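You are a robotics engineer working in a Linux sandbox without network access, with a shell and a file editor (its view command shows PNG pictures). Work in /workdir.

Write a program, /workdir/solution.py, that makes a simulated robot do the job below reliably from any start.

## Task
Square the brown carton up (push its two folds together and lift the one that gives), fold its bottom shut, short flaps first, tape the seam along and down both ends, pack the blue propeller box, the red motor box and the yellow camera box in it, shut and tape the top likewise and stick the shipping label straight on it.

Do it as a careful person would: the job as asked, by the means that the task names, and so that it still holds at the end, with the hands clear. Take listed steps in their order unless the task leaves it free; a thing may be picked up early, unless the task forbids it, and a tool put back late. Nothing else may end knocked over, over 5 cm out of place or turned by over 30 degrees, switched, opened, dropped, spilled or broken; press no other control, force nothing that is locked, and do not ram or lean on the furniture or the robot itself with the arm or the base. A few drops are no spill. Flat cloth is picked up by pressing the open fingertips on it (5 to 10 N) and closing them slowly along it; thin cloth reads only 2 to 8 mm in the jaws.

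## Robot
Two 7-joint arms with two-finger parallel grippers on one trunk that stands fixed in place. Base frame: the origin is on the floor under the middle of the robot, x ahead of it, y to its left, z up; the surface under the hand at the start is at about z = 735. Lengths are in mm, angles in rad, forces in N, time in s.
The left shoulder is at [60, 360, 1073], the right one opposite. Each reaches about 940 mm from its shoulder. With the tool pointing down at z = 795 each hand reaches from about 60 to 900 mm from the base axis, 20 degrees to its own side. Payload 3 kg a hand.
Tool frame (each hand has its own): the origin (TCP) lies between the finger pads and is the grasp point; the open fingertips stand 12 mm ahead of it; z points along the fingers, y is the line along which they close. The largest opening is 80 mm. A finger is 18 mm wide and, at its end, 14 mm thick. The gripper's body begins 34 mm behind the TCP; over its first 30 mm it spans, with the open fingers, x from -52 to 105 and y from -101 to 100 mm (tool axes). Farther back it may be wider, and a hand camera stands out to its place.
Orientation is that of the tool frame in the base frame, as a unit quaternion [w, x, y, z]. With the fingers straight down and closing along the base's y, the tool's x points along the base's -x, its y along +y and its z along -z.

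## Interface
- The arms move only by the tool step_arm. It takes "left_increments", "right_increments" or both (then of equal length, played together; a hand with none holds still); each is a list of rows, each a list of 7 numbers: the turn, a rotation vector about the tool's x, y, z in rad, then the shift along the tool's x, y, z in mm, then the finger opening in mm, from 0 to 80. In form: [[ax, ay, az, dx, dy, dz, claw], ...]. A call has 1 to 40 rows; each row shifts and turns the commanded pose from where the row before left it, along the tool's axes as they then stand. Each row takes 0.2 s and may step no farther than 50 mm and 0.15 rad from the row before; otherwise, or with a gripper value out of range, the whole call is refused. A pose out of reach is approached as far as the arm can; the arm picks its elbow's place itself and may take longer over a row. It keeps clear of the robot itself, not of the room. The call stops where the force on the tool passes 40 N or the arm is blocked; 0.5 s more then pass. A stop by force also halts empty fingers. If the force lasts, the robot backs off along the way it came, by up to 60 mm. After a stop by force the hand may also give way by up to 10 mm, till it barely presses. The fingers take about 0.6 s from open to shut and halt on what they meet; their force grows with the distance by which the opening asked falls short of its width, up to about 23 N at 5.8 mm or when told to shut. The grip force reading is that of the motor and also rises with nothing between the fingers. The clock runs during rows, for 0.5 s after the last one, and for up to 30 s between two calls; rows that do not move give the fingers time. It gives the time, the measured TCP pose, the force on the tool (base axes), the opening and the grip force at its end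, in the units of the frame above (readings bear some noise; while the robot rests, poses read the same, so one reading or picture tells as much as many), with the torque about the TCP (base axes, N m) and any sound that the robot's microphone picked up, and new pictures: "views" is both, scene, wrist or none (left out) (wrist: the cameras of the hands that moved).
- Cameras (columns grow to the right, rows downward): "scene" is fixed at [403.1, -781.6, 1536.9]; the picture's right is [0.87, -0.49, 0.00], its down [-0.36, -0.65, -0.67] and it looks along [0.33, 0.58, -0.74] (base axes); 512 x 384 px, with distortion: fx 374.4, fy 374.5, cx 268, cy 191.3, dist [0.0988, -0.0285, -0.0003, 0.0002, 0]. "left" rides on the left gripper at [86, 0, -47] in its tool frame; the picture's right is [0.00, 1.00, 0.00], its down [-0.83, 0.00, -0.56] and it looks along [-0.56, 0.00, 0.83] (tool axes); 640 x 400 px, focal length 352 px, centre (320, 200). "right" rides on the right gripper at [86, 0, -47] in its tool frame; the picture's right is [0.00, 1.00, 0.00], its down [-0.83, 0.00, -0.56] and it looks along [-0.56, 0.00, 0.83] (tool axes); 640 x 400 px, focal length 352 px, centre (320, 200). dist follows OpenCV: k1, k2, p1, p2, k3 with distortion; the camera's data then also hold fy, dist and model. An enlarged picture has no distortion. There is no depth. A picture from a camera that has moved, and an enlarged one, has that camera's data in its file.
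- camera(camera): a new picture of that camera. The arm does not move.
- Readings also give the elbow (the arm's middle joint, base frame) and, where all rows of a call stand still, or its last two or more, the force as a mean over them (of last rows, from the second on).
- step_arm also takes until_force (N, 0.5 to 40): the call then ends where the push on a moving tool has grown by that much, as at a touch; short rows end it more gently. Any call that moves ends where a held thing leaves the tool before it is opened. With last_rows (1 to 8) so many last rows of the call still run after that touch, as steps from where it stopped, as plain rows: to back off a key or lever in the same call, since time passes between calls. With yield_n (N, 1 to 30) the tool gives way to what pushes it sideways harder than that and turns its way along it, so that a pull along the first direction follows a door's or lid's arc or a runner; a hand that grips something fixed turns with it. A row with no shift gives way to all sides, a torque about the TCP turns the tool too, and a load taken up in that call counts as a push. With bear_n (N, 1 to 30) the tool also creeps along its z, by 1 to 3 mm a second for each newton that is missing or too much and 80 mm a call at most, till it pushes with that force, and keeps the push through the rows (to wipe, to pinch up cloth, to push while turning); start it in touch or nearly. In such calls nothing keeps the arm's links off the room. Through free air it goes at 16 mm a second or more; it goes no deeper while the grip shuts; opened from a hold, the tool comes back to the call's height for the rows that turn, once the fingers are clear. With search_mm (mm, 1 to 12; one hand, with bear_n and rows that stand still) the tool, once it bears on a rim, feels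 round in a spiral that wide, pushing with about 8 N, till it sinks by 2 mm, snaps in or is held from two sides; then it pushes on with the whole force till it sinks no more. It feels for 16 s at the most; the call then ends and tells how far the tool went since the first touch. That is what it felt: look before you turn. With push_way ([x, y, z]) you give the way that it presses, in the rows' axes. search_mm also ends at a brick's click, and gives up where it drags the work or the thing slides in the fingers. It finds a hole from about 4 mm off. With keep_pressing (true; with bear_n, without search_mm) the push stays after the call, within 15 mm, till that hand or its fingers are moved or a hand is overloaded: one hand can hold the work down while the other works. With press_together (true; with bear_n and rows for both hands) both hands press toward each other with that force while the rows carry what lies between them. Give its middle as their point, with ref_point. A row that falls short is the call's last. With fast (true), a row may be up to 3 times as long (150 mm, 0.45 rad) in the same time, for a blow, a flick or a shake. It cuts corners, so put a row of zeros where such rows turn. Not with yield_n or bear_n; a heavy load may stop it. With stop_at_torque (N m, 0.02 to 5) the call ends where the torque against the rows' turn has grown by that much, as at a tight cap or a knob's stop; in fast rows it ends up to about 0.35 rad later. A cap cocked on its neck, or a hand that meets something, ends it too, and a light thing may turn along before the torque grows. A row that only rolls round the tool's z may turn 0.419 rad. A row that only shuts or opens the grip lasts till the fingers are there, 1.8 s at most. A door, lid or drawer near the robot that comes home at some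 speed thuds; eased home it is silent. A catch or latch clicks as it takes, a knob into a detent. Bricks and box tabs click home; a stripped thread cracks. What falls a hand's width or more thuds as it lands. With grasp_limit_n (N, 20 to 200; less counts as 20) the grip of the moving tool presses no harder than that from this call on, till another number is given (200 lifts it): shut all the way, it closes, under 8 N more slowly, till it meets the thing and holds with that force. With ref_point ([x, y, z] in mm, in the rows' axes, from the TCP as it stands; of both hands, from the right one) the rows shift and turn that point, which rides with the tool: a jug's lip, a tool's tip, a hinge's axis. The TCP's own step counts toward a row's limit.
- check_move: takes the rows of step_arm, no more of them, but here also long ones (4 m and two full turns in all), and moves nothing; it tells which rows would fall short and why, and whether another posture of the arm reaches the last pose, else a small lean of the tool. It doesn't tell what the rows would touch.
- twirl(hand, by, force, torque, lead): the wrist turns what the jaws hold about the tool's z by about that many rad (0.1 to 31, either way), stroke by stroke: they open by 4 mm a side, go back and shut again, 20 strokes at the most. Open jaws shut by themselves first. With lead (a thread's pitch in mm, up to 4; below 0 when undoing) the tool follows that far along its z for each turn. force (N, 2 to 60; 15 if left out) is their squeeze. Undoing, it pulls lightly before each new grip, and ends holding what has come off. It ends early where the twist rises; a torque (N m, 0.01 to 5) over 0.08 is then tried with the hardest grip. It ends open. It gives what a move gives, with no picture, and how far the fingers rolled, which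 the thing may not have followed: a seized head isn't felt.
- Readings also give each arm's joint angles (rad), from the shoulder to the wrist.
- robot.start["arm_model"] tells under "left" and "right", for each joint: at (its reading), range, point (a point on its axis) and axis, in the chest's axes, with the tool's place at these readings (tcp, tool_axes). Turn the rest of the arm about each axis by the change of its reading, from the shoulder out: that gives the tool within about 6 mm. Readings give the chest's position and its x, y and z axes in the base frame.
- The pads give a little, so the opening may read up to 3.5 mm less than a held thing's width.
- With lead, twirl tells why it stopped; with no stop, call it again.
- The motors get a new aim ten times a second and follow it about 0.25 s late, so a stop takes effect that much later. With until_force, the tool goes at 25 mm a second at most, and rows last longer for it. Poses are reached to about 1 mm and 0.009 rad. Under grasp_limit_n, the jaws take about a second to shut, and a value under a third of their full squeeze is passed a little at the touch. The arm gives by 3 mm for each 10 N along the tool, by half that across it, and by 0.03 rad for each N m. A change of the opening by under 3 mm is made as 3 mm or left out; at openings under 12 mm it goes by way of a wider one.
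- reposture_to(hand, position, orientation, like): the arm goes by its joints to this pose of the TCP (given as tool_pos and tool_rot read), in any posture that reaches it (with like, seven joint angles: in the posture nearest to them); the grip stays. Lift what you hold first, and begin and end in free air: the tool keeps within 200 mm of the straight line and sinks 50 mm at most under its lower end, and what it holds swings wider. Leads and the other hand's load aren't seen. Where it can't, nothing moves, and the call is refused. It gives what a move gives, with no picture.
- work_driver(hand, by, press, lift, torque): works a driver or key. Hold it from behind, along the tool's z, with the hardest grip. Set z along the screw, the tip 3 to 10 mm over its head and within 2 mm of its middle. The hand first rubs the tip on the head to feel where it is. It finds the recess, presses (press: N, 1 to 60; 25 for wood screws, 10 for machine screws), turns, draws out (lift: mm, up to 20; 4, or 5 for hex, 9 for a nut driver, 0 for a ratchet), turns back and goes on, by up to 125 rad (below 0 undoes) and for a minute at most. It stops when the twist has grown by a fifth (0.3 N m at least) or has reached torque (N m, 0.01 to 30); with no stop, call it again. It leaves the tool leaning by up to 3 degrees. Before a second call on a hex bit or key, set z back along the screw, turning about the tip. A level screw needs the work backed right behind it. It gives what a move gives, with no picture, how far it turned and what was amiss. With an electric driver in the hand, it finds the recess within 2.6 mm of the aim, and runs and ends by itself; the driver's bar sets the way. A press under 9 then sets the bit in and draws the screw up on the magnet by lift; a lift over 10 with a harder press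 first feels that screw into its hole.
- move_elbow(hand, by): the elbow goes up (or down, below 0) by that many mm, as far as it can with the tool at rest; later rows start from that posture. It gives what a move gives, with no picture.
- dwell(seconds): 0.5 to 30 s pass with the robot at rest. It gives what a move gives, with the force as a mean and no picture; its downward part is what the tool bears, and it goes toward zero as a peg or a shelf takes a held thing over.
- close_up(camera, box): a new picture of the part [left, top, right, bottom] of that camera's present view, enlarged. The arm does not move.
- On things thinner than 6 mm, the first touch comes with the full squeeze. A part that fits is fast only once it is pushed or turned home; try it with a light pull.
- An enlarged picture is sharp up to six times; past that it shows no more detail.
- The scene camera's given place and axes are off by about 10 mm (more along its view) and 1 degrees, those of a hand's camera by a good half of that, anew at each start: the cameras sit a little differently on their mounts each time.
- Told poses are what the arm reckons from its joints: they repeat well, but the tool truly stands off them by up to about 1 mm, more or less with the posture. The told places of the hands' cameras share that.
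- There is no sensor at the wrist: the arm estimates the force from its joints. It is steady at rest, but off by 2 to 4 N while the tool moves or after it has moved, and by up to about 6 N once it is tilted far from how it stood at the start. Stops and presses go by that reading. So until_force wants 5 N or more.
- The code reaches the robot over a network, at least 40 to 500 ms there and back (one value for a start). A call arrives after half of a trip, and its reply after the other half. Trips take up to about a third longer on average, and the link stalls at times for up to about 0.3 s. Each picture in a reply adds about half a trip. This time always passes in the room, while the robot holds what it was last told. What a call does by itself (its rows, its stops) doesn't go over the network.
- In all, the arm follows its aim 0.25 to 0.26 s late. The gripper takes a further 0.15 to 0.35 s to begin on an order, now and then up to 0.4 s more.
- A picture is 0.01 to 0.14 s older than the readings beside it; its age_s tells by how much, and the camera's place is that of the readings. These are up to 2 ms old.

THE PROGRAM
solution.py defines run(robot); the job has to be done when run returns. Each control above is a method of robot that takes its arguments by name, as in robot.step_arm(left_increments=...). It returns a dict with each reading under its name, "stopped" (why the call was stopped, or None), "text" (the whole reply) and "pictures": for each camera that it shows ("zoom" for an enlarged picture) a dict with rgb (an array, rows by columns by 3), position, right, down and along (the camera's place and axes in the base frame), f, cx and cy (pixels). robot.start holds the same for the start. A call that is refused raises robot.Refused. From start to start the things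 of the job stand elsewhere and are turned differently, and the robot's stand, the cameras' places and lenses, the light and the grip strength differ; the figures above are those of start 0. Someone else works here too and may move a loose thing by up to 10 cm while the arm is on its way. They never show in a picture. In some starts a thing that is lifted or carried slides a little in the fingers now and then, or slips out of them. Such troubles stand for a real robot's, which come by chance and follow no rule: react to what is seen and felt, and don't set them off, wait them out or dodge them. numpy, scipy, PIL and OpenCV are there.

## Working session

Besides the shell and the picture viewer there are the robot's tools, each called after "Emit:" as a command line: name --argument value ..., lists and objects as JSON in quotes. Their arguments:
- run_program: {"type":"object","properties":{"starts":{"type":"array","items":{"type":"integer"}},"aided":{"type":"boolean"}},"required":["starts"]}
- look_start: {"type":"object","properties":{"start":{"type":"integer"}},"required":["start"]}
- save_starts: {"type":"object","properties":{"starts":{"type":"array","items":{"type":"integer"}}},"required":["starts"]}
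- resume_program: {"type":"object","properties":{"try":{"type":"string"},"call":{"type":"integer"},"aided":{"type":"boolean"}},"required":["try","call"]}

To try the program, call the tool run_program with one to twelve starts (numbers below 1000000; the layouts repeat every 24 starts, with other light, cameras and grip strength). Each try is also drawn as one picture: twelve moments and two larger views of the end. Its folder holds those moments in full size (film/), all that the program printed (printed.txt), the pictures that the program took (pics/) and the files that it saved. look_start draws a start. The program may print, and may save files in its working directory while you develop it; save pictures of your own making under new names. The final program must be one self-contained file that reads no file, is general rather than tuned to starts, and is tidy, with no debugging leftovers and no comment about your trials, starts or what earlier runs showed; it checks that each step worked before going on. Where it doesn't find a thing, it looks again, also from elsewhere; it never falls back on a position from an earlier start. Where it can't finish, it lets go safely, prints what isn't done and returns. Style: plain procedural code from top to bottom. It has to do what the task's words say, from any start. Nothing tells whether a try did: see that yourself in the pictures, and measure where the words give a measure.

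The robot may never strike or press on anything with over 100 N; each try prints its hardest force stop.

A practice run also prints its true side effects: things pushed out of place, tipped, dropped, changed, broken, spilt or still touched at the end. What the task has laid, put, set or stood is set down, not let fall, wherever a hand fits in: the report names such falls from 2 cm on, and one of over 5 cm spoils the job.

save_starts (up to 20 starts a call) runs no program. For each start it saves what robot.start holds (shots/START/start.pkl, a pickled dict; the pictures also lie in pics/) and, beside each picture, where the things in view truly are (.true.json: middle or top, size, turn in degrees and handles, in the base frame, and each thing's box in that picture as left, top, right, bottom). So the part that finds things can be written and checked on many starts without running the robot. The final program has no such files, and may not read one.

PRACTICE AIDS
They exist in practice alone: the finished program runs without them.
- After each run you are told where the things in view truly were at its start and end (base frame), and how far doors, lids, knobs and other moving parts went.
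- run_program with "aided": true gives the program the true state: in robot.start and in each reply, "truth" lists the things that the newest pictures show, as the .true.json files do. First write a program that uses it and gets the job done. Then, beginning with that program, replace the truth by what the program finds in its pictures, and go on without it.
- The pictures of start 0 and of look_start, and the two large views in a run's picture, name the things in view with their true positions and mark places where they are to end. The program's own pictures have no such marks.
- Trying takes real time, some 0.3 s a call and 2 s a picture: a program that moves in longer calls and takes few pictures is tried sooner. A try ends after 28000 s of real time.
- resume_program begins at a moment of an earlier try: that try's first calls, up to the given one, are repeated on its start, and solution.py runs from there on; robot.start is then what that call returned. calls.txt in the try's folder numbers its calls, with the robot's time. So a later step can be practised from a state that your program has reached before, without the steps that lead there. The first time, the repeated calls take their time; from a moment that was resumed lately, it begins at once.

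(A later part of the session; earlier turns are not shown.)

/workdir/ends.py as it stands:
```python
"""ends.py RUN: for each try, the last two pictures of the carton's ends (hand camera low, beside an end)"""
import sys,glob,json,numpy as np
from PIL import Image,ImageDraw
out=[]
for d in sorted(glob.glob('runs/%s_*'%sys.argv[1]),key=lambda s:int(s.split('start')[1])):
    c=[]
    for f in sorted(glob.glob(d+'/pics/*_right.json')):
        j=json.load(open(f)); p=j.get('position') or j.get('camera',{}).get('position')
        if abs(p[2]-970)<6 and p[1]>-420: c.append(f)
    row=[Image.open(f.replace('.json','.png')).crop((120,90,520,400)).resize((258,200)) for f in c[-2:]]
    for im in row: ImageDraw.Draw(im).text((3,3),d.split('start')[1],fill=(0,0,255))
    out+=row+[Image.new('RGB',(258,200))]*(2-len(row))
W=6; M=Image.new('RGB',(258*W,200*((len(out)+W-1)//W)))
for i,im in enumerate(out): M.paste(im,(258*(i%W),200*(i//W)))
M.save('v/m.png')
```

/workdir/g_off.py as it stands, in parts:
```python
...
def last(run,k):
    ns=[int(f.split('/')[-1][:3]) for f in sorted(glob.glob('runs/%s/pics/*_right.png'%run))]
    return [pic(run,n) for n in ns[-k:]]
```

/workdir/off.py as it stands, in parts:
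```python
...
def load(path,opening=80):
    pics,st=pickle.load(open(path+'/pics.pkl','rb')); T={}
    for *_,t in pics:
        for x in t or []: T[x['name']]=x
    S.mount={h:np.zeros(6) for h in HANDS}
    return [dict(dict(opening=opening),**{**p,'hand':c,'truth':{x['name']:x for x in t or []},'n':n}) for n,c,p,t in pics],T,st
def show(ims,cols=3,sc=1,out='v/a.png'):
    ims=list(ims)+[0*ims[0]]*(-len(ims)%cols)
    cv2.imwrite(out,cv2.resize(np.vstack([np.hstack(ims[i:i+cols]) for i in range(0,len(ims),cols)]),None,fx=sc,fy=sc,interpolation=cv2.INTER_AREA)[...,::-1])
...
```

```bash
cd /workdir && cat src/3find.py src/9run.py; cat g_off.py; cat src/dev.py
```

```text
# ---------------------------------------------------------------- finding things

def shades(picture):
    return np.log(picture['rgb'].astype(np.float32) + 20)


def colour_mask(picture, colour, warmth=.16):
    """The pixels of a colour; 'warmth' is how much redder than blue a white thing may look."""
    red, green, blue = cv2.split(cv2.GaussianBlur(shades(picture), (0, 0), 1))
    mask = {'blue': (blue - red > .2) & (blue - green > .08),
            'red': (red - green > .4) & (red - green > 2.2 * (green - blue)),
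            'yellow': (green - blue > .5) & (green - blue > 2.6 * (red - green)),
            'white': (red - blue < warmth) & (blue > np.percentile(red, 90) - .3)}[colour]
    return mask.astype(np.uint8)


def blobs(picture, mask, z):
    """Outlines of a mask's patches, largest first, with their middles and areas at height z."""
    mask = cv2.morphologyEx(mask, cv2.MORPH_CLOSE, np.ones((5, 5)))
    found = []
    for contour in cv2.findContours(mask, cv2.RETR_EXTERNAL, cv2.CHAIN_APPROX_SIMPLE)[0]:
        hull = cv2.convexHull(contour)[:, 0]
        if cv2.contourArea(contour) > 60:
            points = on_plane(picture, hull.astype(float), z)[:, :2].astype(np.float32)
            found.append((hull, vec(*cv2.minAreaRect(points)[0]), cv2.contourArea(points)))
    return sorted(found, key=lambda blob: -blob[2])


def filled(picture, hulls):
    image = np.zeros(picture['rgb'].shape[:2], np.float32)
    for hull in hulls:
        cv2.fillConvexPoly(image, hull, 1)
    return image


def overlap(picture, patch, place, *parts):
    """How well a patch of the picture agrees with the outline of a model's parts at a place, from 0 to 1."""
    corners = [project(picture, placed(place[None], np.array([edge[0] for edge in part]))[0]) for part in parts]
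    model = filled(picture, [cv2.convexHull(c.round().astype(np.int32)) for c in corners])
    seen = in_view(picture, np.dstack(np.indices(patch.shape)[::-1]))
    return (model * patch)[seen].sum() / (np.maximum(model, patch)[seen].sum() + 1)


def loop(points):
    return [(vec(*a), vec(*b)) for a, b in zip(points, [*points[1:], points[0]])]


def rectangle(x0, x1, y0, y1, z):
    return loop([(x0, y0, z), (x1, y0, z), (x1, y1, z), (x0, y1, z)])


def cuboid(x0, x1, y0, y1, z0, z1):
    """The edges of a block; each names the outward normals of the faces that it bounds."""
    edges = rectangle(x0, x1, y0, y1, z1)
    normals = [-Y, X, Y, -X]
    for k, (a, b) in enumerate(rectangle(x0, x1, y0, y1, z0)):
        edges += [(a, b, normals[k]), (a, a + Z * (z1 - z0), normals[k], normals[k - 1])]
    return edges


def placed(places, points):
    """Points of a model at each of the places."""
    c, s = cos(places[:, 2:]), sin(places[:, 2:])
    x, y, z = points.T
    return np.stack(np.broadcast_arrays(places[:, :1] + c * x - s * y, places[:, 1:2] + s * x + c * y, z), -1)


def fit(picture, image, edges, guess, span, turn, contrast=.2, unseen=0):
    """The place near the guess where a model's edges best match an image's, and the share that match.

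    An edge out of view is rated 'unseen', on a scale from 0 for no match to 1 for a perfect one.
    """
    starts = np.array([edge[0] for edge in edges])
    ends = np.array([edge[1] for edge in edges])
    lengths = np.linalg.norm(ends - starts, axis=1)
    counts = np.ceil(lengths * 110 / lengths.sum()).astype(int)
    which = np.repeat(np.arange(len(edges)), counts)
    along = np.concatenate([(np.arange(n) + .5) / n for n in counts])[:, None]
    points = starts[which] * (1 - along) + ends[which] * along
    ahead = points + (ends - starts)[which] / lengths[which, None]
    faces = np.array([[*edge[2:], Z, Z][:2] if len(edge) != 3 else [edge[2]] * 2 for edge in edges])[which]
    eye = camera(picture)[0]
    pixel = np.linalg.norm(placed(vec(*guess)[None], points)[0].mean(0) - eye) / picture['f']
    radius = np.linalg.norm(points[:, :2], axis=1).max()

    def rate(places, slopes):
        world = placed(places, points)
        pixels = project(picture, world)
        run = project(picture, placed(places, ahead)) - pixels
        run /= np.linalg.norm(run, axis=-1, keepdims=True) + 1e-9
        gx, gy = (sample(slope, pixels).reshape(*pixels.shape[:2], -1) for slope in slopes)
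        across = np.sqrt(np.mean((gy * run[..., :1] - gx * run[..., 1:]) ** 2, -1))
        lengthwise = np.sqrt(np.mean((gx * run[..., :1] + gy * run[..., 1:]) ** 2, -1))
        normals = [placed(places * Z, faces[:, k]) for k in (0, 1)]
        facing = np.maximum(*[((eye - world) * n).sum(-1) for n in normals]) > 0
        match = across / (across + contrast) - .6 * lengthwise / (lengthwise + contrast)
        match = np.where(in_view(picture, pixels), match, unseen) * facing
        return match.sum(1) / facing.sum(1), (match > .25).sum(1) / facing.sum(1)

    def lattice(reach, step):
        return np.arange(-np.ceil(reach / step), np.ceil(reach / step) + 1) * step

    step = max(span / 14, 2 * pixel)
    offsets = np.meshgrid(lattice(span, step), lattice(span, step), lattice(turn, np.degrees(1.5 * step / radius)))
    best = (guess + np.stack(offsets, -1).reshape(-1, 3))[:, None]
    around = np.stack(np.meshgrid(*[[0, -1, 1]] * 3), -1).reshape(-1, 3) * vec(1, 1, np.degrees(1 / radius))
    while step > pixel / 8:
        blur = max(.6 * step / pixel, 1)
        smooth = cv2.GaussianBlur(image, (0, 0), blur)
        slopes = [cv2.Sobel(smooth, -1, *order) * blur * .31 for order in ((1, 0), (0, 1))]
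        if best.shape[1] == 1:
            batches = np.array_split(best[:, 0], len(best) // 2000 + 1)
            scores = np.concatenate([rate(batch, slopes)[0] for batch in batches])
            best = best[np.argsort(-scores)[:40], 0]
        step /= 2
        for _ in range(2):
            tries = best[:, None] + around * step
            scores = rate(tries.reshape(-1, 3), slopes)[0].reshape(len(best), -1)
            best = tries[np.arange(len(best)), scores.argmax(1)]
        best = best[np.argsort(-scores.max(1))[:max(len(best) // 2, 3)]]
    return best[0], rate(best[:1], slopes)[1][0]


def table_rim(picture, points):
    """How far the light falls across each of the rows of points, in the median."""
    pixels = project(picture, points)
    light = np.where(in_view(picture, pixels), sample(shades(picture)[..., 0], pixels), np.nan)
    return np.median(np.nan_to_num(light[:-8] - light[8:]), axis=1)


def find_table(from_above, from_front):
    """The x of the table's front edge and the y of its left end."""
    xs, ys = np.arange(from_above['position'][0], 350, -1.), np.arange(200, 600.)
    edge = xs[4 + table_rim(from_above, grid(xs, np.arange(-50, 280, 5.), TABLE)).argmax()]
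    fall = table_rim(from_front, grid(np.arange(edge + 20, edge + 230, 5.), ys, TABLE).swapaxes(0, 1))
    return edge, ys[4 + np.argmax(fall > .7 * fall.max())]


BOXES = {'blue': (140, 40, 30), 'red': (85, 45, 35), 'yellow': (60, 45, 35)}


def find_box(picture, colour):
    """The place of a box on the table and its length, width and height as it lies."""
    a, b, c = BOXES[colour]
    for hull, middle, area in blobs(picture, colour_mask(picture, colour), TABLE + c / 2):
        whole = in_view(picture, hull).all()
        on_table = middle[0] > S.edge - 20 and -330 < middle[1] < S.end + 10
        if on_table and .6 * b * (c if whole else a) < area < 4 * a * b:
            patch, results = filled(picture, [hull]), []
            image, span = np.dstack([shades(picture), patch]), 14 if whole else 14 + a / 4
            for size in ((a, b, c), (a, c, b), (b, c, a)):
                edges = cuboid(-size[0] / 2, size[0] / 2, -size[1] / 2, size[1] / 2, TABLE, TABLE + size[2])
                place = fit(picture, image, edges, vec(*middle, 0), span, 90, unseen=.3)[0]
                results.append((overlap(picture, patch, place, edges), place, size))
                if results[0][0] > .88:
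                    break
            agreement, place, size = max(results, key=lambda result: result[0] + .06 * (result[2][2] == c))
            if agreement > .75:
                return place, size


HANDLE = cuboid(-152.5, -26, -27, -8, 749.5, 778.5)
HUB = loop([(34 + 36 * cos(a), 10.5 + 36 * sin(a), 790) for a in range(0, 360, 20)])


def find_gun(picture):
    """The place of the tape gun, from its red handle and hub."""
    red = blobs(picture, colour_mask(picture, 'red'), 780)
    parts = [(hull, middle) for hull, middle, area in red if middle[1] < -170 and area > 1200][:2]
    if len(parts) == 2:
        lengths = [max(cv2.minAreaRect(on_plane(picture, p[0] * 1., 780)[:, :2].astype(np.float32))[1]) for p in parts]
        hub, handle = (parts[k][1] for k in np.argsort(lengths))
        yaw = bearing(hub - handle) - 12
        guess = vec(*hub - rot(Z, yaw)[:2, :2] @ vec(34, 10.5), yaw)
        place, share = fit(picture, filled(picture, [part[0] for part in parts]), HANDLE + HUB, guess, 20, 12)
        if share > .45:
            return place


def confirm_gun(picture):
    """Whether a picture from close by shows the tape gun where it was seen before."""
    parts = [blob[0] for blob in blobs(picture, colour_mask(picture, 'red'), 780) if blob[2] > 300]
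    patch = filled(picture, parts)
    place = fit(picture, patch, HANDLE + HUB, S.gun, 10, 4, unseen=.3)[0]
    return overlap(picture, patch, place, HANDLE, HUB) > .7 and np.linalg.norm(place[:2] - S.gun[:2]) < 9


LABEL = rectangle(-57, 57, -38, 38, 810)


def find_label(picture):
    """The place of the label on its feeder; its forward axis points from the free end to the feeder."""
    for warmth in (.16, .3, .02):
        for hull, middle, area in blobs(picture, colour_mask(picture, 'white', warmth), 810):
            if S.edge + 80 < middle[0] < S.edge + 520 and -250 < middle[1] < S.end and 4000 < area < 13000:
                place, share = fit(picture, shades(picture), LABEL, vec(*middle, 0), 25, 60, contrast=.4)
                if share > .6:
                    return place


# The flat carton, about the middle of its lower long wall: bottom flaps toward -x, left fold at +y.
FLAT = (loop([(-133, 117, 742.5), (133, 117, 742.5), (133, -48, 748.5), (137, -48, 749), (137, -287, 749),
              (-137, -287, 749), (-137, -48, 749), (-133, -48, 748.5)])
        + [(vec(s * 51, -48, 747), vec(s * 133, -48, 747)) for s in (-1, 1)])
# The squared carton on its side, in the same axes.
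ROOF = rectangle(-136, 136, -120, 120, 911)
BOTTOM, TOP = 924, 840      # the height of the shut face when the bottom is up and when the top is up


def racked(edges, top):
    """The short flaps lock the carton 2.3 degrees short of square; turning it over mirrors the slant."""
    slant = .04 if top == BOTTOM else -.04
    return [(*(end + X * end[1] * slant for end in edge[:2]), *edge[2:]) for edge in edges]


def shut_edges(top):
    walls = cuboid(-123, 123, -88, 88, TABLE, top - 4)[4:]
    return racked(rectangle(-120, 120, -87.5, 87.5, top) + walls + [(vec(-118, 0, top), vec(118, 0, top))], top)


def standing_edges(top, spread, short_flaps_up=False):
    """The carton on end with its upper long flaps open, spread outward by an angle."""
    hinge, out, up = top - 1, 86.5 + 86 * sin(spread), top - 1 + 86 * cos(spread)
    edges = cuboid(-123, 123, -88, 88, TABLE, hinge - 2)[4:]
    for s in (-1, 1):
        edges += loop([(-118, s * 86.5, hinge), (-118, s * out, up), (118, s * out, up), (118, s * 86.5, hinge)])[:3]
        if short_flaps_up:
            edges += loop([(s * 121.5, y, top + z) for y, z in ((-83, -1), (-83, 81), (83, 81), (83, -1))])[:3]
        else:
            edges += [(vec(s * 122, -85, hinge - 2), vec(s * 122, 85, hinge - 2))]
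    return racked(edges, top)


SPREAD = 49     # how far the long top flaps lean outward during packing
OPEN = standing_edges(TOP, SPREAD, True)


def find_carton(picture, edges, guess, span=40, turn=12, least=.45):
    place, share = fit(picture, shades(picture), edges, guess, span, turn)
    if share > least:
        return place


def find_rack(picture, roof):
    """How many mm the lying carton's roof stands to the left of its floor, from the slant of its mouth."""
    middle, ahead, left = axes(roof, 910)
    light, racks = shades(picture).mean(2), np.arange(-40, 40, .5)
    down, across = np.linspace(.08, .92, 60)[:, None, None], np.arange(113, 131, .5)[:, None]

    def sharpness(rack, side):
        points = middle - ahead * 133 + left * side * across - (Z * 173 + left * rack) * down
        return np.sum(np.diff(sample(light, project(picture, points)).mean(0)) ** 2)

    return racks[np.argmax([sharpness(rack, -1) * sharpness(rack, 1) for rack in racks])]


def viewpoint(target, distance, spin=0, lean=0):
    """The pose from which a hand's camera sees the target a little above the middle of its picture."""
    R = rot(Z, spin) @ rot(Y, -lean) @ DOWN
    return target - R @ (vec(86, 0, -47) + distance * vec(-.49, 0, .87)), R, 80


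def around(target, distance, spins=(0, -35, 35), lean=0):
    """Viewpoints on a target from several sides, and then from higher up."""
    return [viewpoint(target, distance * far, spin, lean) for far in (1, 1.3) for spin in spins]


def seek(hand, what, finder, views, here=False):
    """Look for a thing from one viewpoint after another, if so asked beginning where the hand is."""
    for view in [None] * here + views:
        if view is not None:
            try:
                travel(over=min(SAFE, max(view[0][2], S.clear)), **{hand: view})
            except OutOfReach:
                pass
        found = finder(photograph(hand))
        if found is not None:
            return found
    raise Trouble(what + ' was not found')


# ---------------------------------------------------------------- the job

def square_carton():
    for attempt in range(3):
        drag_carton()
        if square_up(harder=attempt):
            step_onto_roof()
            return true_up()
    raise Trouble('the folds of the flat carton could not be caught')


def fold_bottom():
    crease_bottom_short_flaps()
    stand_bottom_up()
    fold_long_flaps(BOTTOM, 0)


def tape_bottom():
    tape(BOTTOM)


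def open_top():
    turn_over()
    look_at_carton(TOP, standing_edges(TOP, 0, True))
    slide(S.upright, 0)
    look_at_carton(TOP, standing_edges(TOP, 0, True))
    spread_long_flaps()


def fold_top():
    rest('left')
    look_at_carton(TOP, OPEN)
    for attempt in range(2):
        crease_top_short_flaps()
        travel(over=960, left=REST['left'])
        if short_flaps_are_down(TOP, SPREAD):
            slide(S.standing, SPREAD)
            return fold_long_flaps(TOP, SPREAD)
    raise Trouble('the short flaps did not stay down')


def tape_top():
    tape(TOP)


def hands_clear():
    rest(*HANDS)


STEPS = {
    'finding the things': survey,
    'clearing room for the work': clear_the_table,
    'squaring the carton up': square_carton,
    'folding the bottom shut': fold_bottom,
    'taping the bottom': tape_bottom,
    'turning the carton over': open_top,
    'packing the boxes': pack_boxes,
    'folding the top shut': fold_top,
    'taping the top': tape_top,
    'sticking the label on': stick_label,
    'taking the hands away': hands_clear,
}


def let_go_safely():
    """Lower what the hands hold until it rests, open them and draw them away."""
    S.aim = {hand: pose(hand) for hand in HANDS}
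    loaded = [hand for hand in HANDS if S.claw[hand] == 0 and width(hand) > 1]
    if S.carrying:
        loaded = HANDS
    with suppress(Trouble, S.robot.Refused):
        if loaded == ['right'] and width('right') > 15:     # the tape gun
            free_right_hand()
        elif loaded:
            drop = min(S.aim[hand][0][2] for hand in loaded) - TABLE - 25
            move(**{hand: [shifted(S.aim[hand], -Z * drop)] for hand in loaded}, step=8, until_force=8)
    with suppress(Trouble, S.robot.Refused):
        move(**{hand: [(*S.aim[hand], min(width(hand) + 20, 80))] * 3 for hand in HANDS})
        move(**{hand: [back_off(S.aim[hand], 70)] for hand in HANDS}, step=15)
    with suppress(Trouble, S.robot.Refused):
        hands_clear()


def run(robot):
    begin(robot)
    for k, step in enumerate(STEPS.values()):
        try:
            step()
        except (Trouble, robot.Refused) as trouble:
            let_go_safely()
            print(f'Stopped, because {trouble}. Not done: ' + ', '.join(list(STEPS)[k:]) + '.')
            return
    print('The carton is packed, taped and labelled.')
from off import *
import json
from PIL import Image
S.mount={h:np.zeros(6) for h in HANDS}
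def pic(run,n):
    j=json.load(open('runs/%s/pics/%03d_right.json'%(run,n))); 
    return dict(rgb=np.array(Image.open('runs/%s/pics/%03d_right.png'%(run,n)).convert('RGB')),hand='right',opening=80,n=n,run=run,**{k:vec(*j[k]) for k in('position','right','down','along')},f=j.get('f',352),cx=j.get('cx',320),cy=j.get('cy',200))
def last(run,k):
    ns=[int(f.split('/')[-1][:3]) for f in sorted(glob.glob('runs/%s/pics/*_right.png'%run))]
    return [pic(run,n) for n in ns[-k:]]

# ================================================================ DEV ONLY
import pickle, os, time
from PIL import Image
np.set_printoptions(suppress=True,precision=2,linewidth=200)
D=SimpleNamespace(n=0,k=0,T={},pics=[],verbose=True,tag='')
def log(*a):
    with open('log.txt','a') as f: print(*a,file=f)
def I(v): return '('+','.join('%d'%round(float(x)) for x in v)+')'
def truth(r,show=True):
    for t in r.get('truth') or []: D.T[t['name']]=t
    Q={t['name'].replace('brown carton','').strip():t for t in r.get('truth') or []}
    s=' '.join('%s=%.0f'%(''.join(w[0] for w in n.split()[:-1])+n.split()[-1][0].upper(),t['now']) for n,t in sorted(Q.items()) if 'now' in t and abs(t['now'])>1.5 and n not in('back wall','right wall'))
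    c=Q.get('')
    g=Q.get('red tape gun')
    if g and g['centre'][2]>770:
        p,R=pose('right'); s+=' gun'+I((np.array(g['centre'])-p)@R)+' t%.0f'%(g['tilt']-np.degrees(np.arccos(-R[2,2])))
    s+=''.join(' '+n for n in Q if 'tape' in n and n!='red tape gun')
    w=([I([*c['centre'],c['yaw'],c['tilt']])] if c else [])+s.split(); old=getattr(D,'w',set())
    if show and Q: log('    T',*[x for x in w if x not in old]); D.w=set(w)
class Spy:
    def __init__(s,r): s.r=r; s.start=r.start; s.Refused=r.Refused
    def __getattr__(s,name):
        f=getattr(s.r,name)
        def call(**kw):
            try: r=f(**kw)
            except s.Refused as e: log('   refused',name,str(e)[:260]); raise
            D.n+=1
            if name=='camera':
                r['pictures'][kw['camera']]['opening']=S.now.get(kw['camera']+'_grip_width',0)
                truth(r,False); D.pics.append((D.n,kw['camera'],r['pictures'][kw['camera']],r.get('truth')))
            elif 'left_tool_pos' in r and D.verbose:
                o='#%d'%D.n
                for h in HANDS:
                    if h+'_increments' in kw or kw.get('hand')==h:
                        p=np.array(r[h+'_tool_pos']); q=np.array(r[h+'_joint angles']); lo,hi=np.array(RANGE).T; m=np.minimum(q-lo,hi-q)
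                        o+=' %s%s e%s F%s g%.0f'%(h[0],I(p),I(p-S.aim[h][0]),I(r[h+'_contact_force']),r[h+'_grip_width'])+(' M%.2f gf%.0f'%(np.array(r[h+'_torque'])@pose(h)[1][:,2],r[h+'_grip_force']) if 19<r[h+'_grip_width']<33 and h=='right' else '')+(' j%d!%.2f'%(m.argmin()+1,m.min()) if m.min()<.15 else '')+(' '+str(q.round(1)).replace(' ',',').replace(',,',',') if getattr(D,'q','')==h else '')
                x=[l for l in r['text'].split('\n') if ('short' in l or not l.startswith(('left','right','time','chest','stopped','stops so'))) and l]
                log(o,(r['stopped'] or '')[:220],' '.join(x)[:300])
            return r
        return call
RANGE=[[-2.86234, 2.86234], [-1.72788, 1.72788], [-2.86234, 2.86234], [0.10472, 3.03687], [-2.86234, 2.86234], [-0.57596, 3.12414], [-3.64774, 2.07694]]
def snap(P=None,size=250,cam='scene'):
    D.k+=1; name='s%02d'%D.k; R=S.robot.r
    if P is None: r=R.camera(camera=cam); pic=r['pictures'][cam]
    else:
        if not hasattr(D,'scene'):
            D.scene=R.start.get('pictures',{}).get('scene')
            if D.scene is None: D.scene=R.camera(camera=cam)['pictures'][cam]; D.n+=1
        pic=D.scene; d=np.array(P)-pic['position']; z=d@pic['along']; u=pic['cx']+pic['f']*(d@pic['right'])/z; v=pic['cy']+pic['f']*(d@pic['down'])/z
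        hh=size*pic['f']/z; H,W=pic['rgb'].shape[:2]
        r=R.close_up(camera=cam,box=[int(max(0,u-hh*W/H)),int(max(0,v-hh)),int(min(W,u+hh*W/H)),int(min(H,v+hh))]); pic=r['pictures']['zoom']
    D.n+=1; Image.fromarray(pic['rgb']).save(name+'.png'); log('   snap',name); truth(r); return pic
def tr(): truth(S.robot.r.camera(camera='scene')); D.n+=1
def thing(n):
    t=D.T.get(n); log('    ',n,t and {k:v for k,v in t.items() if k in('centre','yaw','tilt')}); return t
def joints(): log('    q',*[np.round(S.now[h+'_joint angles'],2) for h in HANDS])
def mark(name):
    log('== %s call %d t=%.0f'%(name,D.n,S.now['time_s']))
    pickle.dump(({k:v for k,v in vars(S).items() if k not in('robot','now')},D.n,D.T,getattr(D,'scene',None)),open('mark_%s.pkl'%name,'wb'))
def restore(path):
    st,D.n,D.T,sc=pickle.load(open(path,'rb')); vars(S).update(st)
    if sc is not None: D.scene=sc
def dump(): pickle.dump((D.pics,{k:v for k,v in vars(S).items() if k not in('robot','now')}),open('pics.pkl','wb'))
def check():
    T=D.T
    def e(p,t,dy=0,per=360): return np.round(vec(p[0]-t['centre'][0],p[1]-t['centre'][1],wrap(p[2]-t['yaw']-dy,per)),1)
    o=['edge',round(S.edge),'end',S.end]
    for c,nm in(('blue','blue propeller box'),('red','red motor box'),('yellow','yellow camera box')):
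        if nm in T and c in S.boxes: o+=[c,I(S.boxes[c][0]),e(S.boxes[c][0],T[nm],0,180)]
    if 'shipping label' in T: o+=['label',e(S.label,T['shipping label'],90)]
    if 'red tape gun' in T: o+=['gun',I(S.gun),e(S.gun,T['red tape gun'])]
    log(*o)
def ctruth():
    T=D.T; a,b=T.get('brown carton'),T.get('brown carton back wall')
    log('   carton est',np.round(S.carton,1),'true front',a and (a['centre'],a['yaw']),'back',b and b['centre'])
def stages(robot,names,start=None):
    begin(Spy(robot))
    if start: restore(start)
    try:
        for n in names:
            (globals()[n] if isinstance(n,str) else n)()
            if isinstance(n,str):
                if D.verbose: tr()
                ctruth(); mark(n)
                if n in('survey','clear_the_table'): check()
    except Exception as e:
        import traceback; log('FAIL',repr(e),[(f.name,f.lineno) for f in traceback.extract_tb(e.__traceback__)][1:]); joints(); snap()
        if isinstance(e,Trouble): log('letting go'); let_go_safely()
    dump()
def tracing(fn):
    """run fn with every multi-waypoint go split up and traced"""
    global go
    old=go
    def g(hand,*ws,**o):
        for w in ws:
            r=old(hand,w,**o); tr()
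            if r: break
        return r
    go=g
    try: fn()
    finally: go=old
def sn(): snap(vec(*S.carton[:2],860),260)
def after(fn):
    """run fn with the truth logged after every move"""
    global move
    old=move
    def g(*a,**o):
        r=old(*a,**o); tr(); return r
    move=g
    try: fn()
    finally: move=old
def ends(top):
    """montage of the carton's far end, top and near end, rectified"""
    m,a,l=axes(S.carton,top); v=D.verbose; D.verbose=False; out=[]
    def rect(pic,o,ex,ey,w,h):
        g=o+np.arange(-w,w,.7)[None,:,None]*ex+np.arange(-h,h,.7)[:,None,None]*ey
        return sample(pic['rgb'],project(pic,g))
    travel(over=top+140,left=REST['left'],right=(m+a*195-l*150+Z*110,rot(Z,S.carton[2]+130)@rot(Y,-12)@DOWN,80))
    p=photograph('right'); out.append(rect(p,m+a*123.3-Z*35,l,-Z,70,50)); out.append(rect(p,m+a*60,l,a,70,70))
    travel(over=top+140,right=(m-a*135-l*60+Z*150,rot(Z,S.carton[2]+20)@rot(Y,-12)@DOWN,80))
    q=photograph('right'); out.append(rect(q,m-a*60,l,a,70,70)); out.append(rect(q,m-a*123.3-Z*35,-l,-Z,70,50))
    H=max(o.shape[0] for o in out); D.k+=1
    Image.fromarray(np.hstack([np.pad(o,((0,H-o.shape[0]),(0,4),(0,0))) for o in out])).save('s%02d.png'%D.k); D.verbose=v
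def state(path):
    def f():
        aim,claw=S.aim,S.claw; vars(S).update(pickle.load(open(path+'/pics.pkl','rb'))[1]); S.aim=aim
    return f
def whole(robot,first=0,last=99,start=None): stages(robot,[f.__name__ for f in STEPS.values()][first:last],start)
_look=look_at_carton
def look_at_carton(*a,**k):
    n=len(D.pics); _look(*a,**k); T={t['name']:t for t in D.pics[-1][3] or []}; f,b=T.get('brown carton'),T.get('brown carton back wall')
    log('   look q%.2f n%d'%(D.share,len(D.pics)-n),I(S.carton),'err '+I(S.carton-vec(*np.add(f['centre'],b['centre'])[:2]/2,S.carton[2]+wrap(f['yaw']-S.carton[2],180))) if f and b else '')
_cg=confirm_gun
def confirm_gun(p):
    r=_cg(p); log('   confirm',r); return r
_fit=fit
def fit(*a,**k):
    r=_fit(*a,**k); D.share=r[1]; return r
def lab():
    r=S.robot.r.camera(camera='left'); D.n+=1; t={x['name']:x for x in r['truth']}.get('shipping label')
    if not t:
        r=S.robot.r.camera(camera='scene'); D.n+=1; t={x['name']:x for x in r['truth']}.get('shipping label')
    m,a,l=axes(S.carton,TOP)
    log('      label',t and (I((vec(*t['centre'])-m)@rot(Z,S.carton[2])),round(wrap(t['yaw']+90-S.carton[2])),t['tilt'],t['size'],t['foot_top_z'],'hand',I((vec(*t['centre'])-pose('left')[0])@pose('left')[1])))
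def flat_label(fn=None):
    global TOP,go
    TOP=749; S.carton=vec(*placed(S.carton[None],vec(0,-170,0)[None])[0,0,:2],S.carton[2]); S.clear=950
    rest('right'); look_for_label(); lab()
    take_label(); lab()
    old=go
    def g(hand,*ws,**o):
        for w in ws:
            old(hand,w,**o)
            if hand=='left': lab()
    go=g
    lay_label(); go=old; lab(); snap(vec(*S.carton[:2],800),200)
def labq(tag='',pic=False):
    r=S.robot.r.camera(camera='left'); D.n+=1; t={x['name']:x for x in r['truth']}.get('shipping label'); im=r['pictures']['left']['rgb']
    if not t:
        r=S.robot.r.camera(camera='scene'); D.n+=1; t={x['name']:x for x in r['truth']}.get('shipping label')
    if pic: D.k+=1; Image.fromarray(im).save('s%02d.png'%D.k)
    if t:
        c=vec(*t['centre']); m,a,l=axes(S.carton,TOP)
        log('      L',tag,'feeder',I((c-axes(S.label,810)[0])@rot(Z,S.label[2])),'carton',I((c-m)@rot(Z,S.carton[2])),'yaw',t['yaw'],'tilt',t['tilt'],'hand',I((c-pose('left')[0])@pose('left')[1]),t.get('size'),t.get('foot_top_z'),'s%02d'%D.k if pic else '')
    else: log('      L',tag,'unseen')
def watching(fn,pic=True):
    global move
    old=move
    def g(*a,**o):
        r=old(*a,**o)
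        if 'left' in o: labq(pic=pic)
        return r
    move=g
    try: fn()
    finally: move=old
def ltruth():
    for cam in('left','scene','right'):
        r=S.robot.r.camera(camera=cam); D.n+=1; T={x['name']:x for x in r['truth']}; D.T.update(T)
        if 'shipping label' in T: return T['shipping label'],r['pictures'][cam]['rgb']
    return None,None
def lshow(tag):
    t,im=ltruth(); f=D.T['label feeder']
    if not t: log('   ',tag,'unseen'); return None,None
    c=vec(*t['centre']); a=(c-vec(*f['centre'][:2],810))@rot(Z,f['yaw']+90)+X*26; h=(c-pose('left')[0])@pose('left')[1]
    log('   ',tag,'feeder',I(a),'yaw',round(wrap(t['yaw']-f['yaw'])),'tilt',t['tilt'],'hand',I(h),'F',I(force('left'))); return a,h
def lay_back(home):
    middle,ahead,_=axes(home,810); middle=middle-ahead*3
    def trailing(x, z, pitch, opening=0): return middle + ahead * x + Z * z, pointing(home[2], pitch, -90), opening
    go('left', trailing(-11, 120, 40), trailing(-11, 90, 40), step=20)
    go('left', trailing(-13, 75, 42), trailing(-22, 55, 48), trailing(-32, 35, 58), trailing(-38, 27, 65), step=6)
    grip('left', 24)
    go('left', trailing(-80, 27, 65, 24), step=5)
    go('left', trailing(-95, 70, 60, 24), step=15)
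_ts=tape_seen
def tape_seen(top):
    r=_ts(top); log('   tape_seen',[bool(x) for x in r],'standing',I(S.standing)); return r
```

```bash
cd /workdir && python3 ends.py 125; ls runs | tail -40; ls runs/124_start118/pics | tail -20; ls runs/125_start130/pics | tail -20; cat runs/125_start130/pics/$(ls runs/125_start130/pics | grep json | tail -1); cat off.py; cat mont.py
```

```text
122_start96
122_start97
122_start98
122_start99
123_start105
123_start106
123_start107
123_start108
123_start109
123_start110
123_start111
123_start112
123_start113
123_start114
123_start115
123_start116
124_start117
124_start118
124_start119
124_start120
124_start121
124_start122
124_start123
124_start124
124_start125
124_start126
124_start127
124_start128
125_start129
125_start130
125_start131
125_start132
125_start133
125_start134
125_start135
125_start136
125_start137
125_start138
125_start139
125_start140
169_right.json
169_right.png
171_right.json
171_right.png
173_right.json
173_right.png
175_right.json
175_right.png
178_right.json
178_right.png
180_right.json
180_right.png
182_right.json
182_right.png
184_right.json
184_right.png
186_right.json
186_right.png
189_right.json
189_right.png
174_right.json
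174_right.png
176_right.json
176_right.png
179_right.json
179_right.png
181_right.json
181_right.png
183_right.json
183_right.png
185_right.json
185_right.png
187_right.json
187_right.png
189_right.json
189_right.png
191_right.json
191_right.png
194_right.json
194_right.png
{"position": [495.1, -582.9, 1153.4], "right": [0.706, 0.7083, -0.005], "down": [0.5882, -0.5824, 0.5611], "along": [0.3945, -0.399, -0.8277], "f": 352.2, "cx": 320.0, "cy": 200.0, "age_s": 0.033}import glob,pickle,time,sys
for f in sorted(glob.glob('/workdir/src/[1-9]*.py')): exec(open(f).read())
np.set_printoptions(suppress=True,precision=2,linewidth=200)
def load(path,opening=80):
    pics,st=pickle.load(open(path+'/pics.pkl','rb')); T={}
    for *_,t in pics:
        for x in t or []: T[x['name']]=x
    S.mount={h:np.zeros(6) for h in HANDS}
    return [dict(dict(opening=opening),**{**p,'hand':c,'truth':{x['name']:x for x in t or []},'n':n}) for n,c,p,t in pics],T,st
def show(ims,cols=3,sc=1,out='v/a.png'):
    ims=list(ims)+[0*ims[0]]*(-len(ims)%cols)
    cv2.imwrite(out,cv2.resize(np.vstack([np.hstack(ims[i:i+cols]) for i in range(0,len(ims),cols)]),None,fx=sc,fy=sc,interpolation=cv2.INTER_AREA)[...,::-1])
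def draw(p,edges,place,im=None,col=(0,255,0)):
    im=p['rgb'].copy() if im is None else im
    for e in edges:
        a,b=project(p,placed(vec(*place)[None],np.array(e[:2]))[0]); cv2.line(im,tuple((a*16).astype(int)),tuple((b*16).astype(int)),col,1,cv2.LINE_AA,4)
    return im
def err(p,t,dy=0,per=360): return None if p is None else (p-vec(*t['centre'][:2],0)+Z*(wrap(p[2]-t['yaw']-dy,per)-p[2])).round(1)
def ortho(p,place,z,xr,yr,res=.4,st=20):
    xs,ys=np.arange(*xr,res),np.arange(yr[1],yr[0],-res); G=grid(xs,ys,z).swapaxes(0,1); W=placed(vec(*place)[None],G.reshape(-1,3))[0].reshape(G.shape)
    o=sample(p['rgb'],project(p,W)).copy(); g=o.copy()
    if st:
        for v in range(-600,600,st): cv2.line(g,(int((v-xs[0])/res),0),(int((v-xs[0])/res),3000),(0,255,0) if v else (0,0,255)); cv2.line(g,(0,int((ys[0]-v)/res)),(3000,int((ys[0]-v)/res)),(0,255,0) if v else (0,0,255))
    return cv2.addWeighted(o,.7,g,.3,0)
import sys,pickle,numpy as np,cv2
from PIL import Image
def mont(ims,cols,out,scale=1):
    h=max(i.shape[0] for i in ims); w=max(i.shape[1] for i in ims)
    rows=(len(ims)+cols-1)//cols
    M=np.zeros((rows*h,cols*w,3),np.uint8)
    for k,i in enumerate(ims):
        M[k//cols*h:k//cols*h+i.shape[0],k%cols*w:k%cols*w+i.shape[1]]=i[...,:3]
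    if scale!=1: M=cv2.resize(M,None,fx=scale,fy=scale,interpolation=cv2.INTER_AREA if scale<1 else cv2.INTER_CUBIC)
    Image.fromarray(M).save(out)
if __name__=='__main__':
    out=sys.argv[1]; cols=int(sys.argv[2]); sc=float(sys.argv[3])
    mont([np.array(Image.open(f).convert('RGB')) for f in sys.argv[4:]],cols,out,sc)
```

View /workdir/v/m.png

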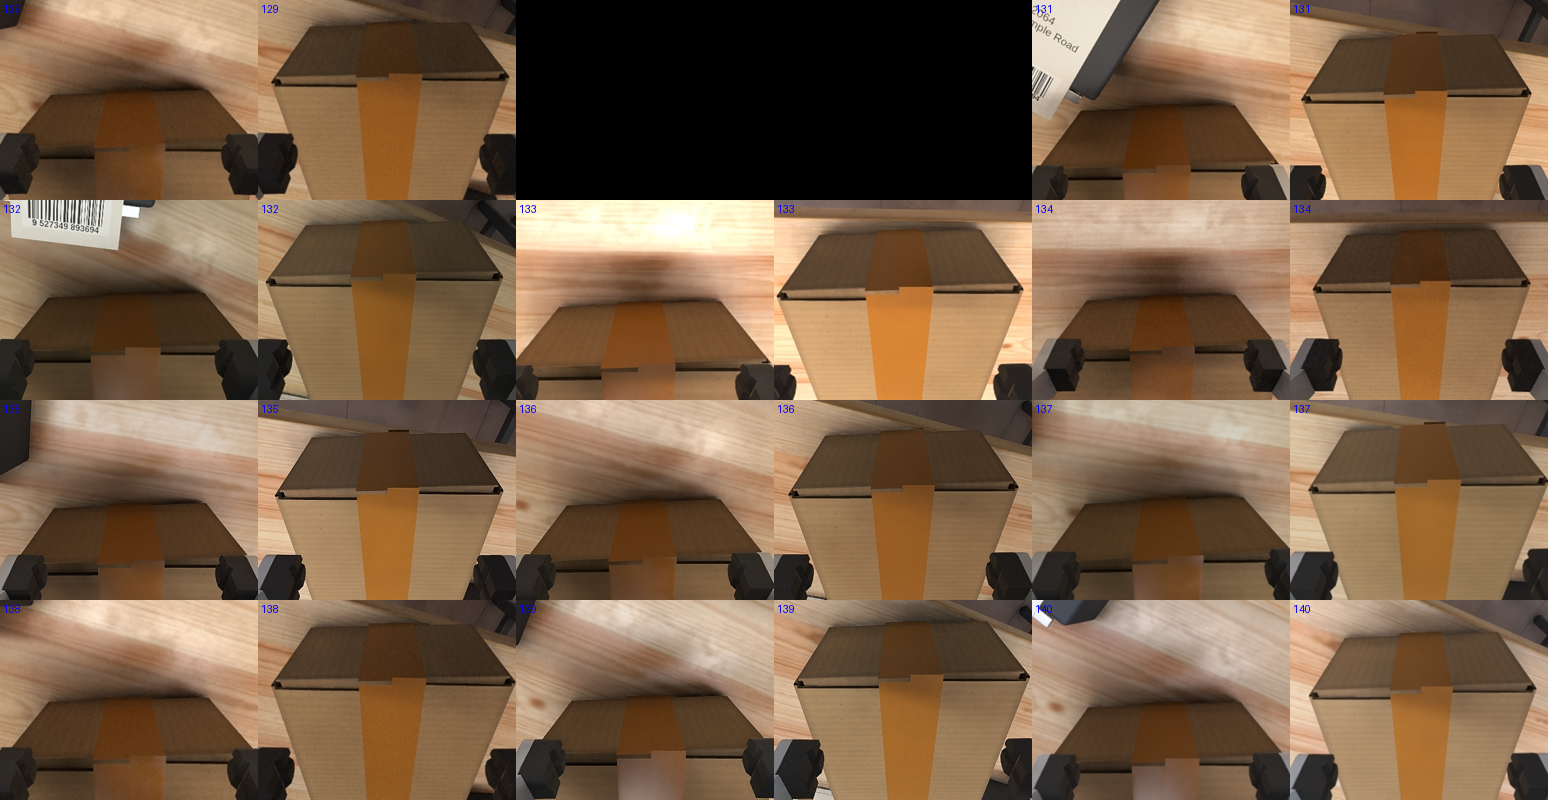

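```bash
cd /workdir && cat > g1.py <<'E'
from g_off import *
ims=[]
for run in('124_start118','122_start101','125_start130'):
    for p in last(run,9)[:6] if run!='125_start130' else last(run,9)[:3]:
        im=p['rgb'].copy(); cv2.putText(im,'%s %d'%(run,p['n']),(5,20),0,.6,(0,255,0),2); ims.append(im)
show(ims,3,.8)
E
python3 g1.py; for r in 124_start118 122_start101 125_start130; do ls runs/$r; done
```

```text
calls.txt
film
film.png
pics
printed.txt
solution.py
calls.txt
film
film.png
log.txt
mark_clear_the_table.pkl
mark_fold_bottom.pkl
mark_square_carton.pkl
mark_survey.pkl
pics
pics.pkl
printed.txt
s01.png
solution.py
calls.txt
film
film.png
pics
printed.txt
solution.py
```

View /workdir/v/a.png

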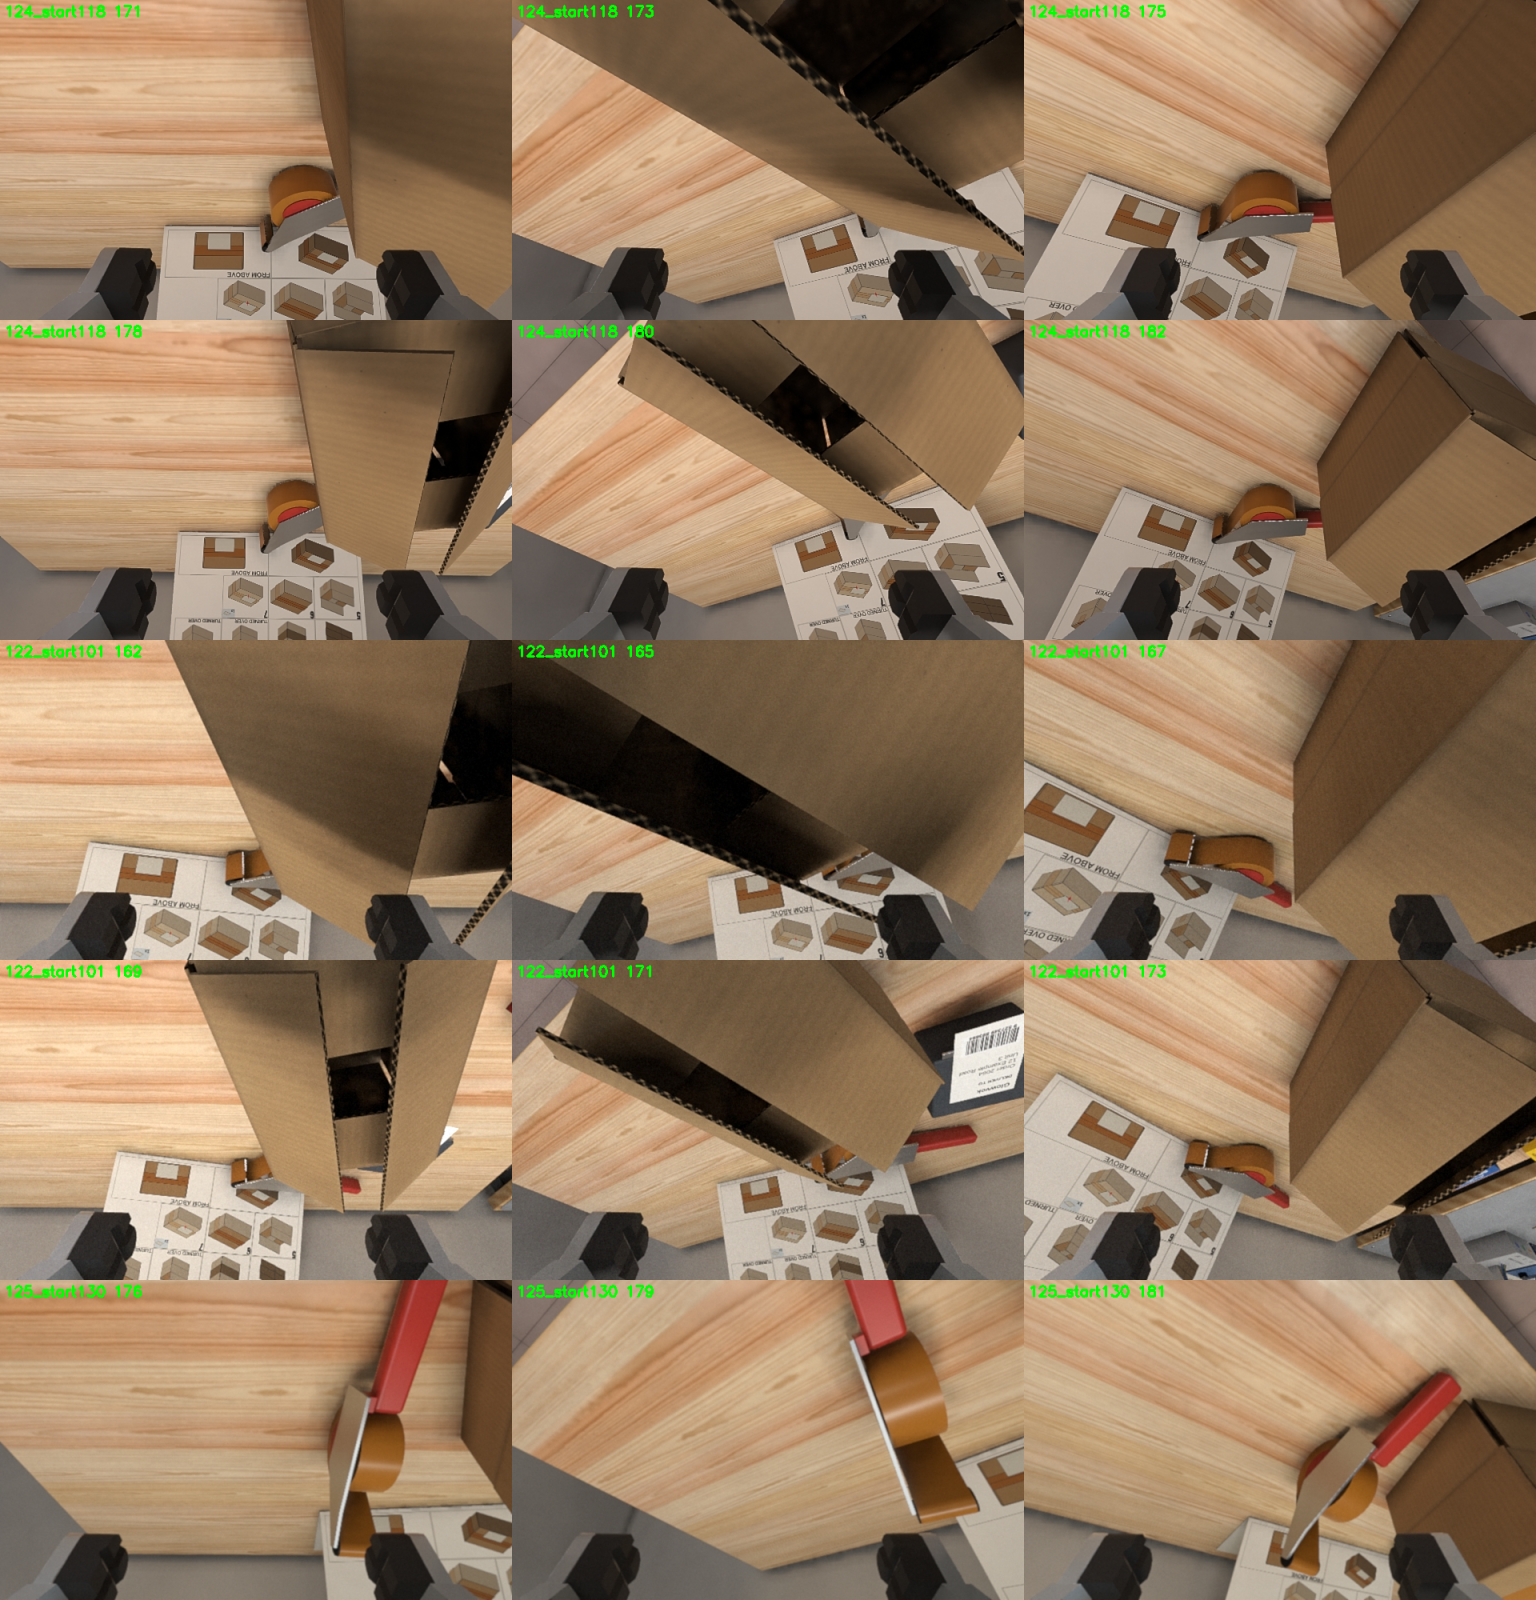

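```bash
cd /workdir && cat > g2.py <<'E'
from g_off import *
P,T,st=load('runs/122_start101')
print(T['red tape gun']); print([ (k,v.get('centre'),v.get('size')) for k,v in T.items() if 'carton' not in k])
print({k:v for k,v in st.items() if k in('carton','gun','gun_home','top','edge','end','clear','standing')})
E
python3 g2.py; grep -n "left the tool" -B2 -A3 runs/122_start101/log.txt | cut -c1-260; for r in 124_start118 125_start130 122_start101; do echo $r; grep -n -i "left the\|slip" runs/$r/calls.txt | cut -c1-200; wc -l runs/$r/calls.txt; tail -32 runs/$r/calls.txt | cut -c1-110| head -12; done; grep -l "tape gun was not found" runs/*/log.txt runs/*/printed.txt; grep -n "def gap" -A14 src/*.py; grep -n "def hand_points" -A10 src/*.py
```

```text
{'name': 'red tape gun', 'centre': [791.0, -652.0, 764.0], 'size': [307.0, 125.0, 58.0], 'yaw': 5.0, 'tilt': 0, 'foot_top_z': [735.0, 793.0], 'handles': [[699.0, -677.0, 764.0]]}
[('blue propeller box', [740.0, 267.0, 750.0], [140.0, 40.0, 30.0]), ('red motor box', [630.0, 151.0, 752.0], [85.0, 45.0, 35.0]), ('yellow camera box', [590.0, 285.0, 752.0], [60.0, 45.0, 35.0]), ('shipping label', [846.0, 39.0, 810.0], [76.0, 114.0, 0.0]), ('red tape gun', [791.0, -652.0, 764.0], [307.0, 125.0, 58.0]), ('label feeder', [871.0, 33.0, 772.0], [120.0, 118.0, 75.0])]
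{'gun_home': array([ 792.28, -651.66,    4.91]), 'clear': 1090.0, 'edge': np.float64(509.5), 'end': np.float64(347.0), 'carton': array([ 628.11, -147.79,   15.73]), 'gun': array([ 795.7 , -225.03,    4.91]), 'standing': array([ 634., -150.,   16.]), 'top': 924}
111-#120 r(754,-672,764) e(0,0,0) F(2,0,3) g22 M0.00 gf42  
112-#121 r(754,-672,808) e(0,0,-1) F(0,0,-4) g22 M0.07 gf42  
113:#122 r(780,-214,1055) e(30,-100,0) F(-1,0,2) g0 stopped in row 16 (right hand): the held thing left the tool; the commanded pose is now the measured one 
114-#123 r(780,-214,1055) e(0,0,0) F(-2,0,2) g0  
115-#124 r(781,-215,1056) e(0,-1,0) F(-1,0,2) g80  
116-#125 l(419,299,1097) e(-1,-1,7) F(-3,-1,-2) g80 r(678,-325,1166) e(0,0,0) F(0,0,1) g80  
124_start118
159 runs/124_start118/calls.txt
128 378.0 s step_arm
129 380.1 s step_arm
130 387.8 s step_arm
131 389.0 s step_arm
132 389.5 s camera
133 392.3 s camera
134 397.3 s step_arm
135 397.7 s camera
136 404.2 s step_arm
137 404.7 s camera
138 407.7 s step_arm
139 408.1 s camera
125_start130
161 runs/125_start130/calls.txt
130 358.3 s step_arm
131 359.6 s step_arm
132 361.6 s step_arm
133 366.9 s step_arm
134 367.2 s camera
135 369.1 s camera
136 373.8 s step_arm
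137 374.1 s camera
138 380.4 s step_arm
139 381.3 s step_arm
140 381.6 s camera
141 385.0 s step_arm
122_start101
155 runs/122_start101/calls.txt
124 323.1 s step_arm
125 331.5 s step_arm
126 332.4 s step_arm
127 332.6 s camera
128 335.3 s camera
129 339.1 s step_arm
130 339.2 s camera
131 345.4 s step_arm
132 345.6 s camera
133 348.1 s step_arm
134 348.2 s camera
135 351.4 s step_arm
runs/087_start8/log.txt
runs/110_start63/log.txt
runs/122_start101/log.txt
runs/124_start118/printed.txt
runs/125_start130/printed.txt
src/4boxes.py:56:def gap(points, solids):
src/4boxes.py-57-    """The least distance from points to solids, each a place, half a length, half a width and a top."""
src/4boxes.py-58-    least = np.inf
src/4boxes.py-59-    for place, length, breadth, top in solids:
src/4boxes.py-60-        local = (points - vec(*place[:2], top)) @ rot(Z, place[2])
src/4boxes.py-61-        outside = np.stack([np.abs(local[..., 0]) - length, np.abs(local[..., 1]) - breadth, local[..., 2]], -1)
src/4boxes.py-62-        distances = np.linalg.norm(np.maximum(outside, 0), axis=-1) + np.minimum(outside.max(-1), 0)
src/4boxes.py-63-        least = np.minimum(least, distances.min(-1))
src/4boxes.py-64-    return least
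src/4boxes.py-65-
src/4boxes.py-66-
src/4boxes.py-67-def feeder():
src/4boxes.py-68-    return vec(*placed(S.label[None], vec(14, 0, 0)[None])[0, 0, :2], S.label[2]), 73, 60, 812
src/4boxes.py-69-
src/4boxes.py-70-
src/4boxes.py:46:def hand_points(opening):
src/4boxes.py-47-    """Points on the outside of the fingers, the gripper's body and its camera, in tool axes."""
src/4boxes.py-48-    half = opening / 2
src/4boxes.py-49-    finger = (half, 12), (half + 14, 12), (half + 26, -8)
src/4boxes.py-50-    points = [(x, s * y, z) for x in (-10, 10) for s in (-1, 1) for y, z in finger]
src/4boxes.py-51-    points += [(x, y, z) for x in (-19, 19) for y in np.linspace(-102, 102, 9) for z in (-34, -100)]
src/4boxes.py-52-    points += [(x, y, z) for x in (-52, 80, 115) for y in (-17, 17) for z in (-45, -85)]
src/4boxes.py-53-    return np.array(points + [(50 * cos(a), 50 * sin(a), z) for a in range(0, 360, 45) for z in (-112, -160, -200)])
src/4boxes.py-54-
src/4boxes.py-55-
src/4boxes.py-56-def gap(points, solids):
```

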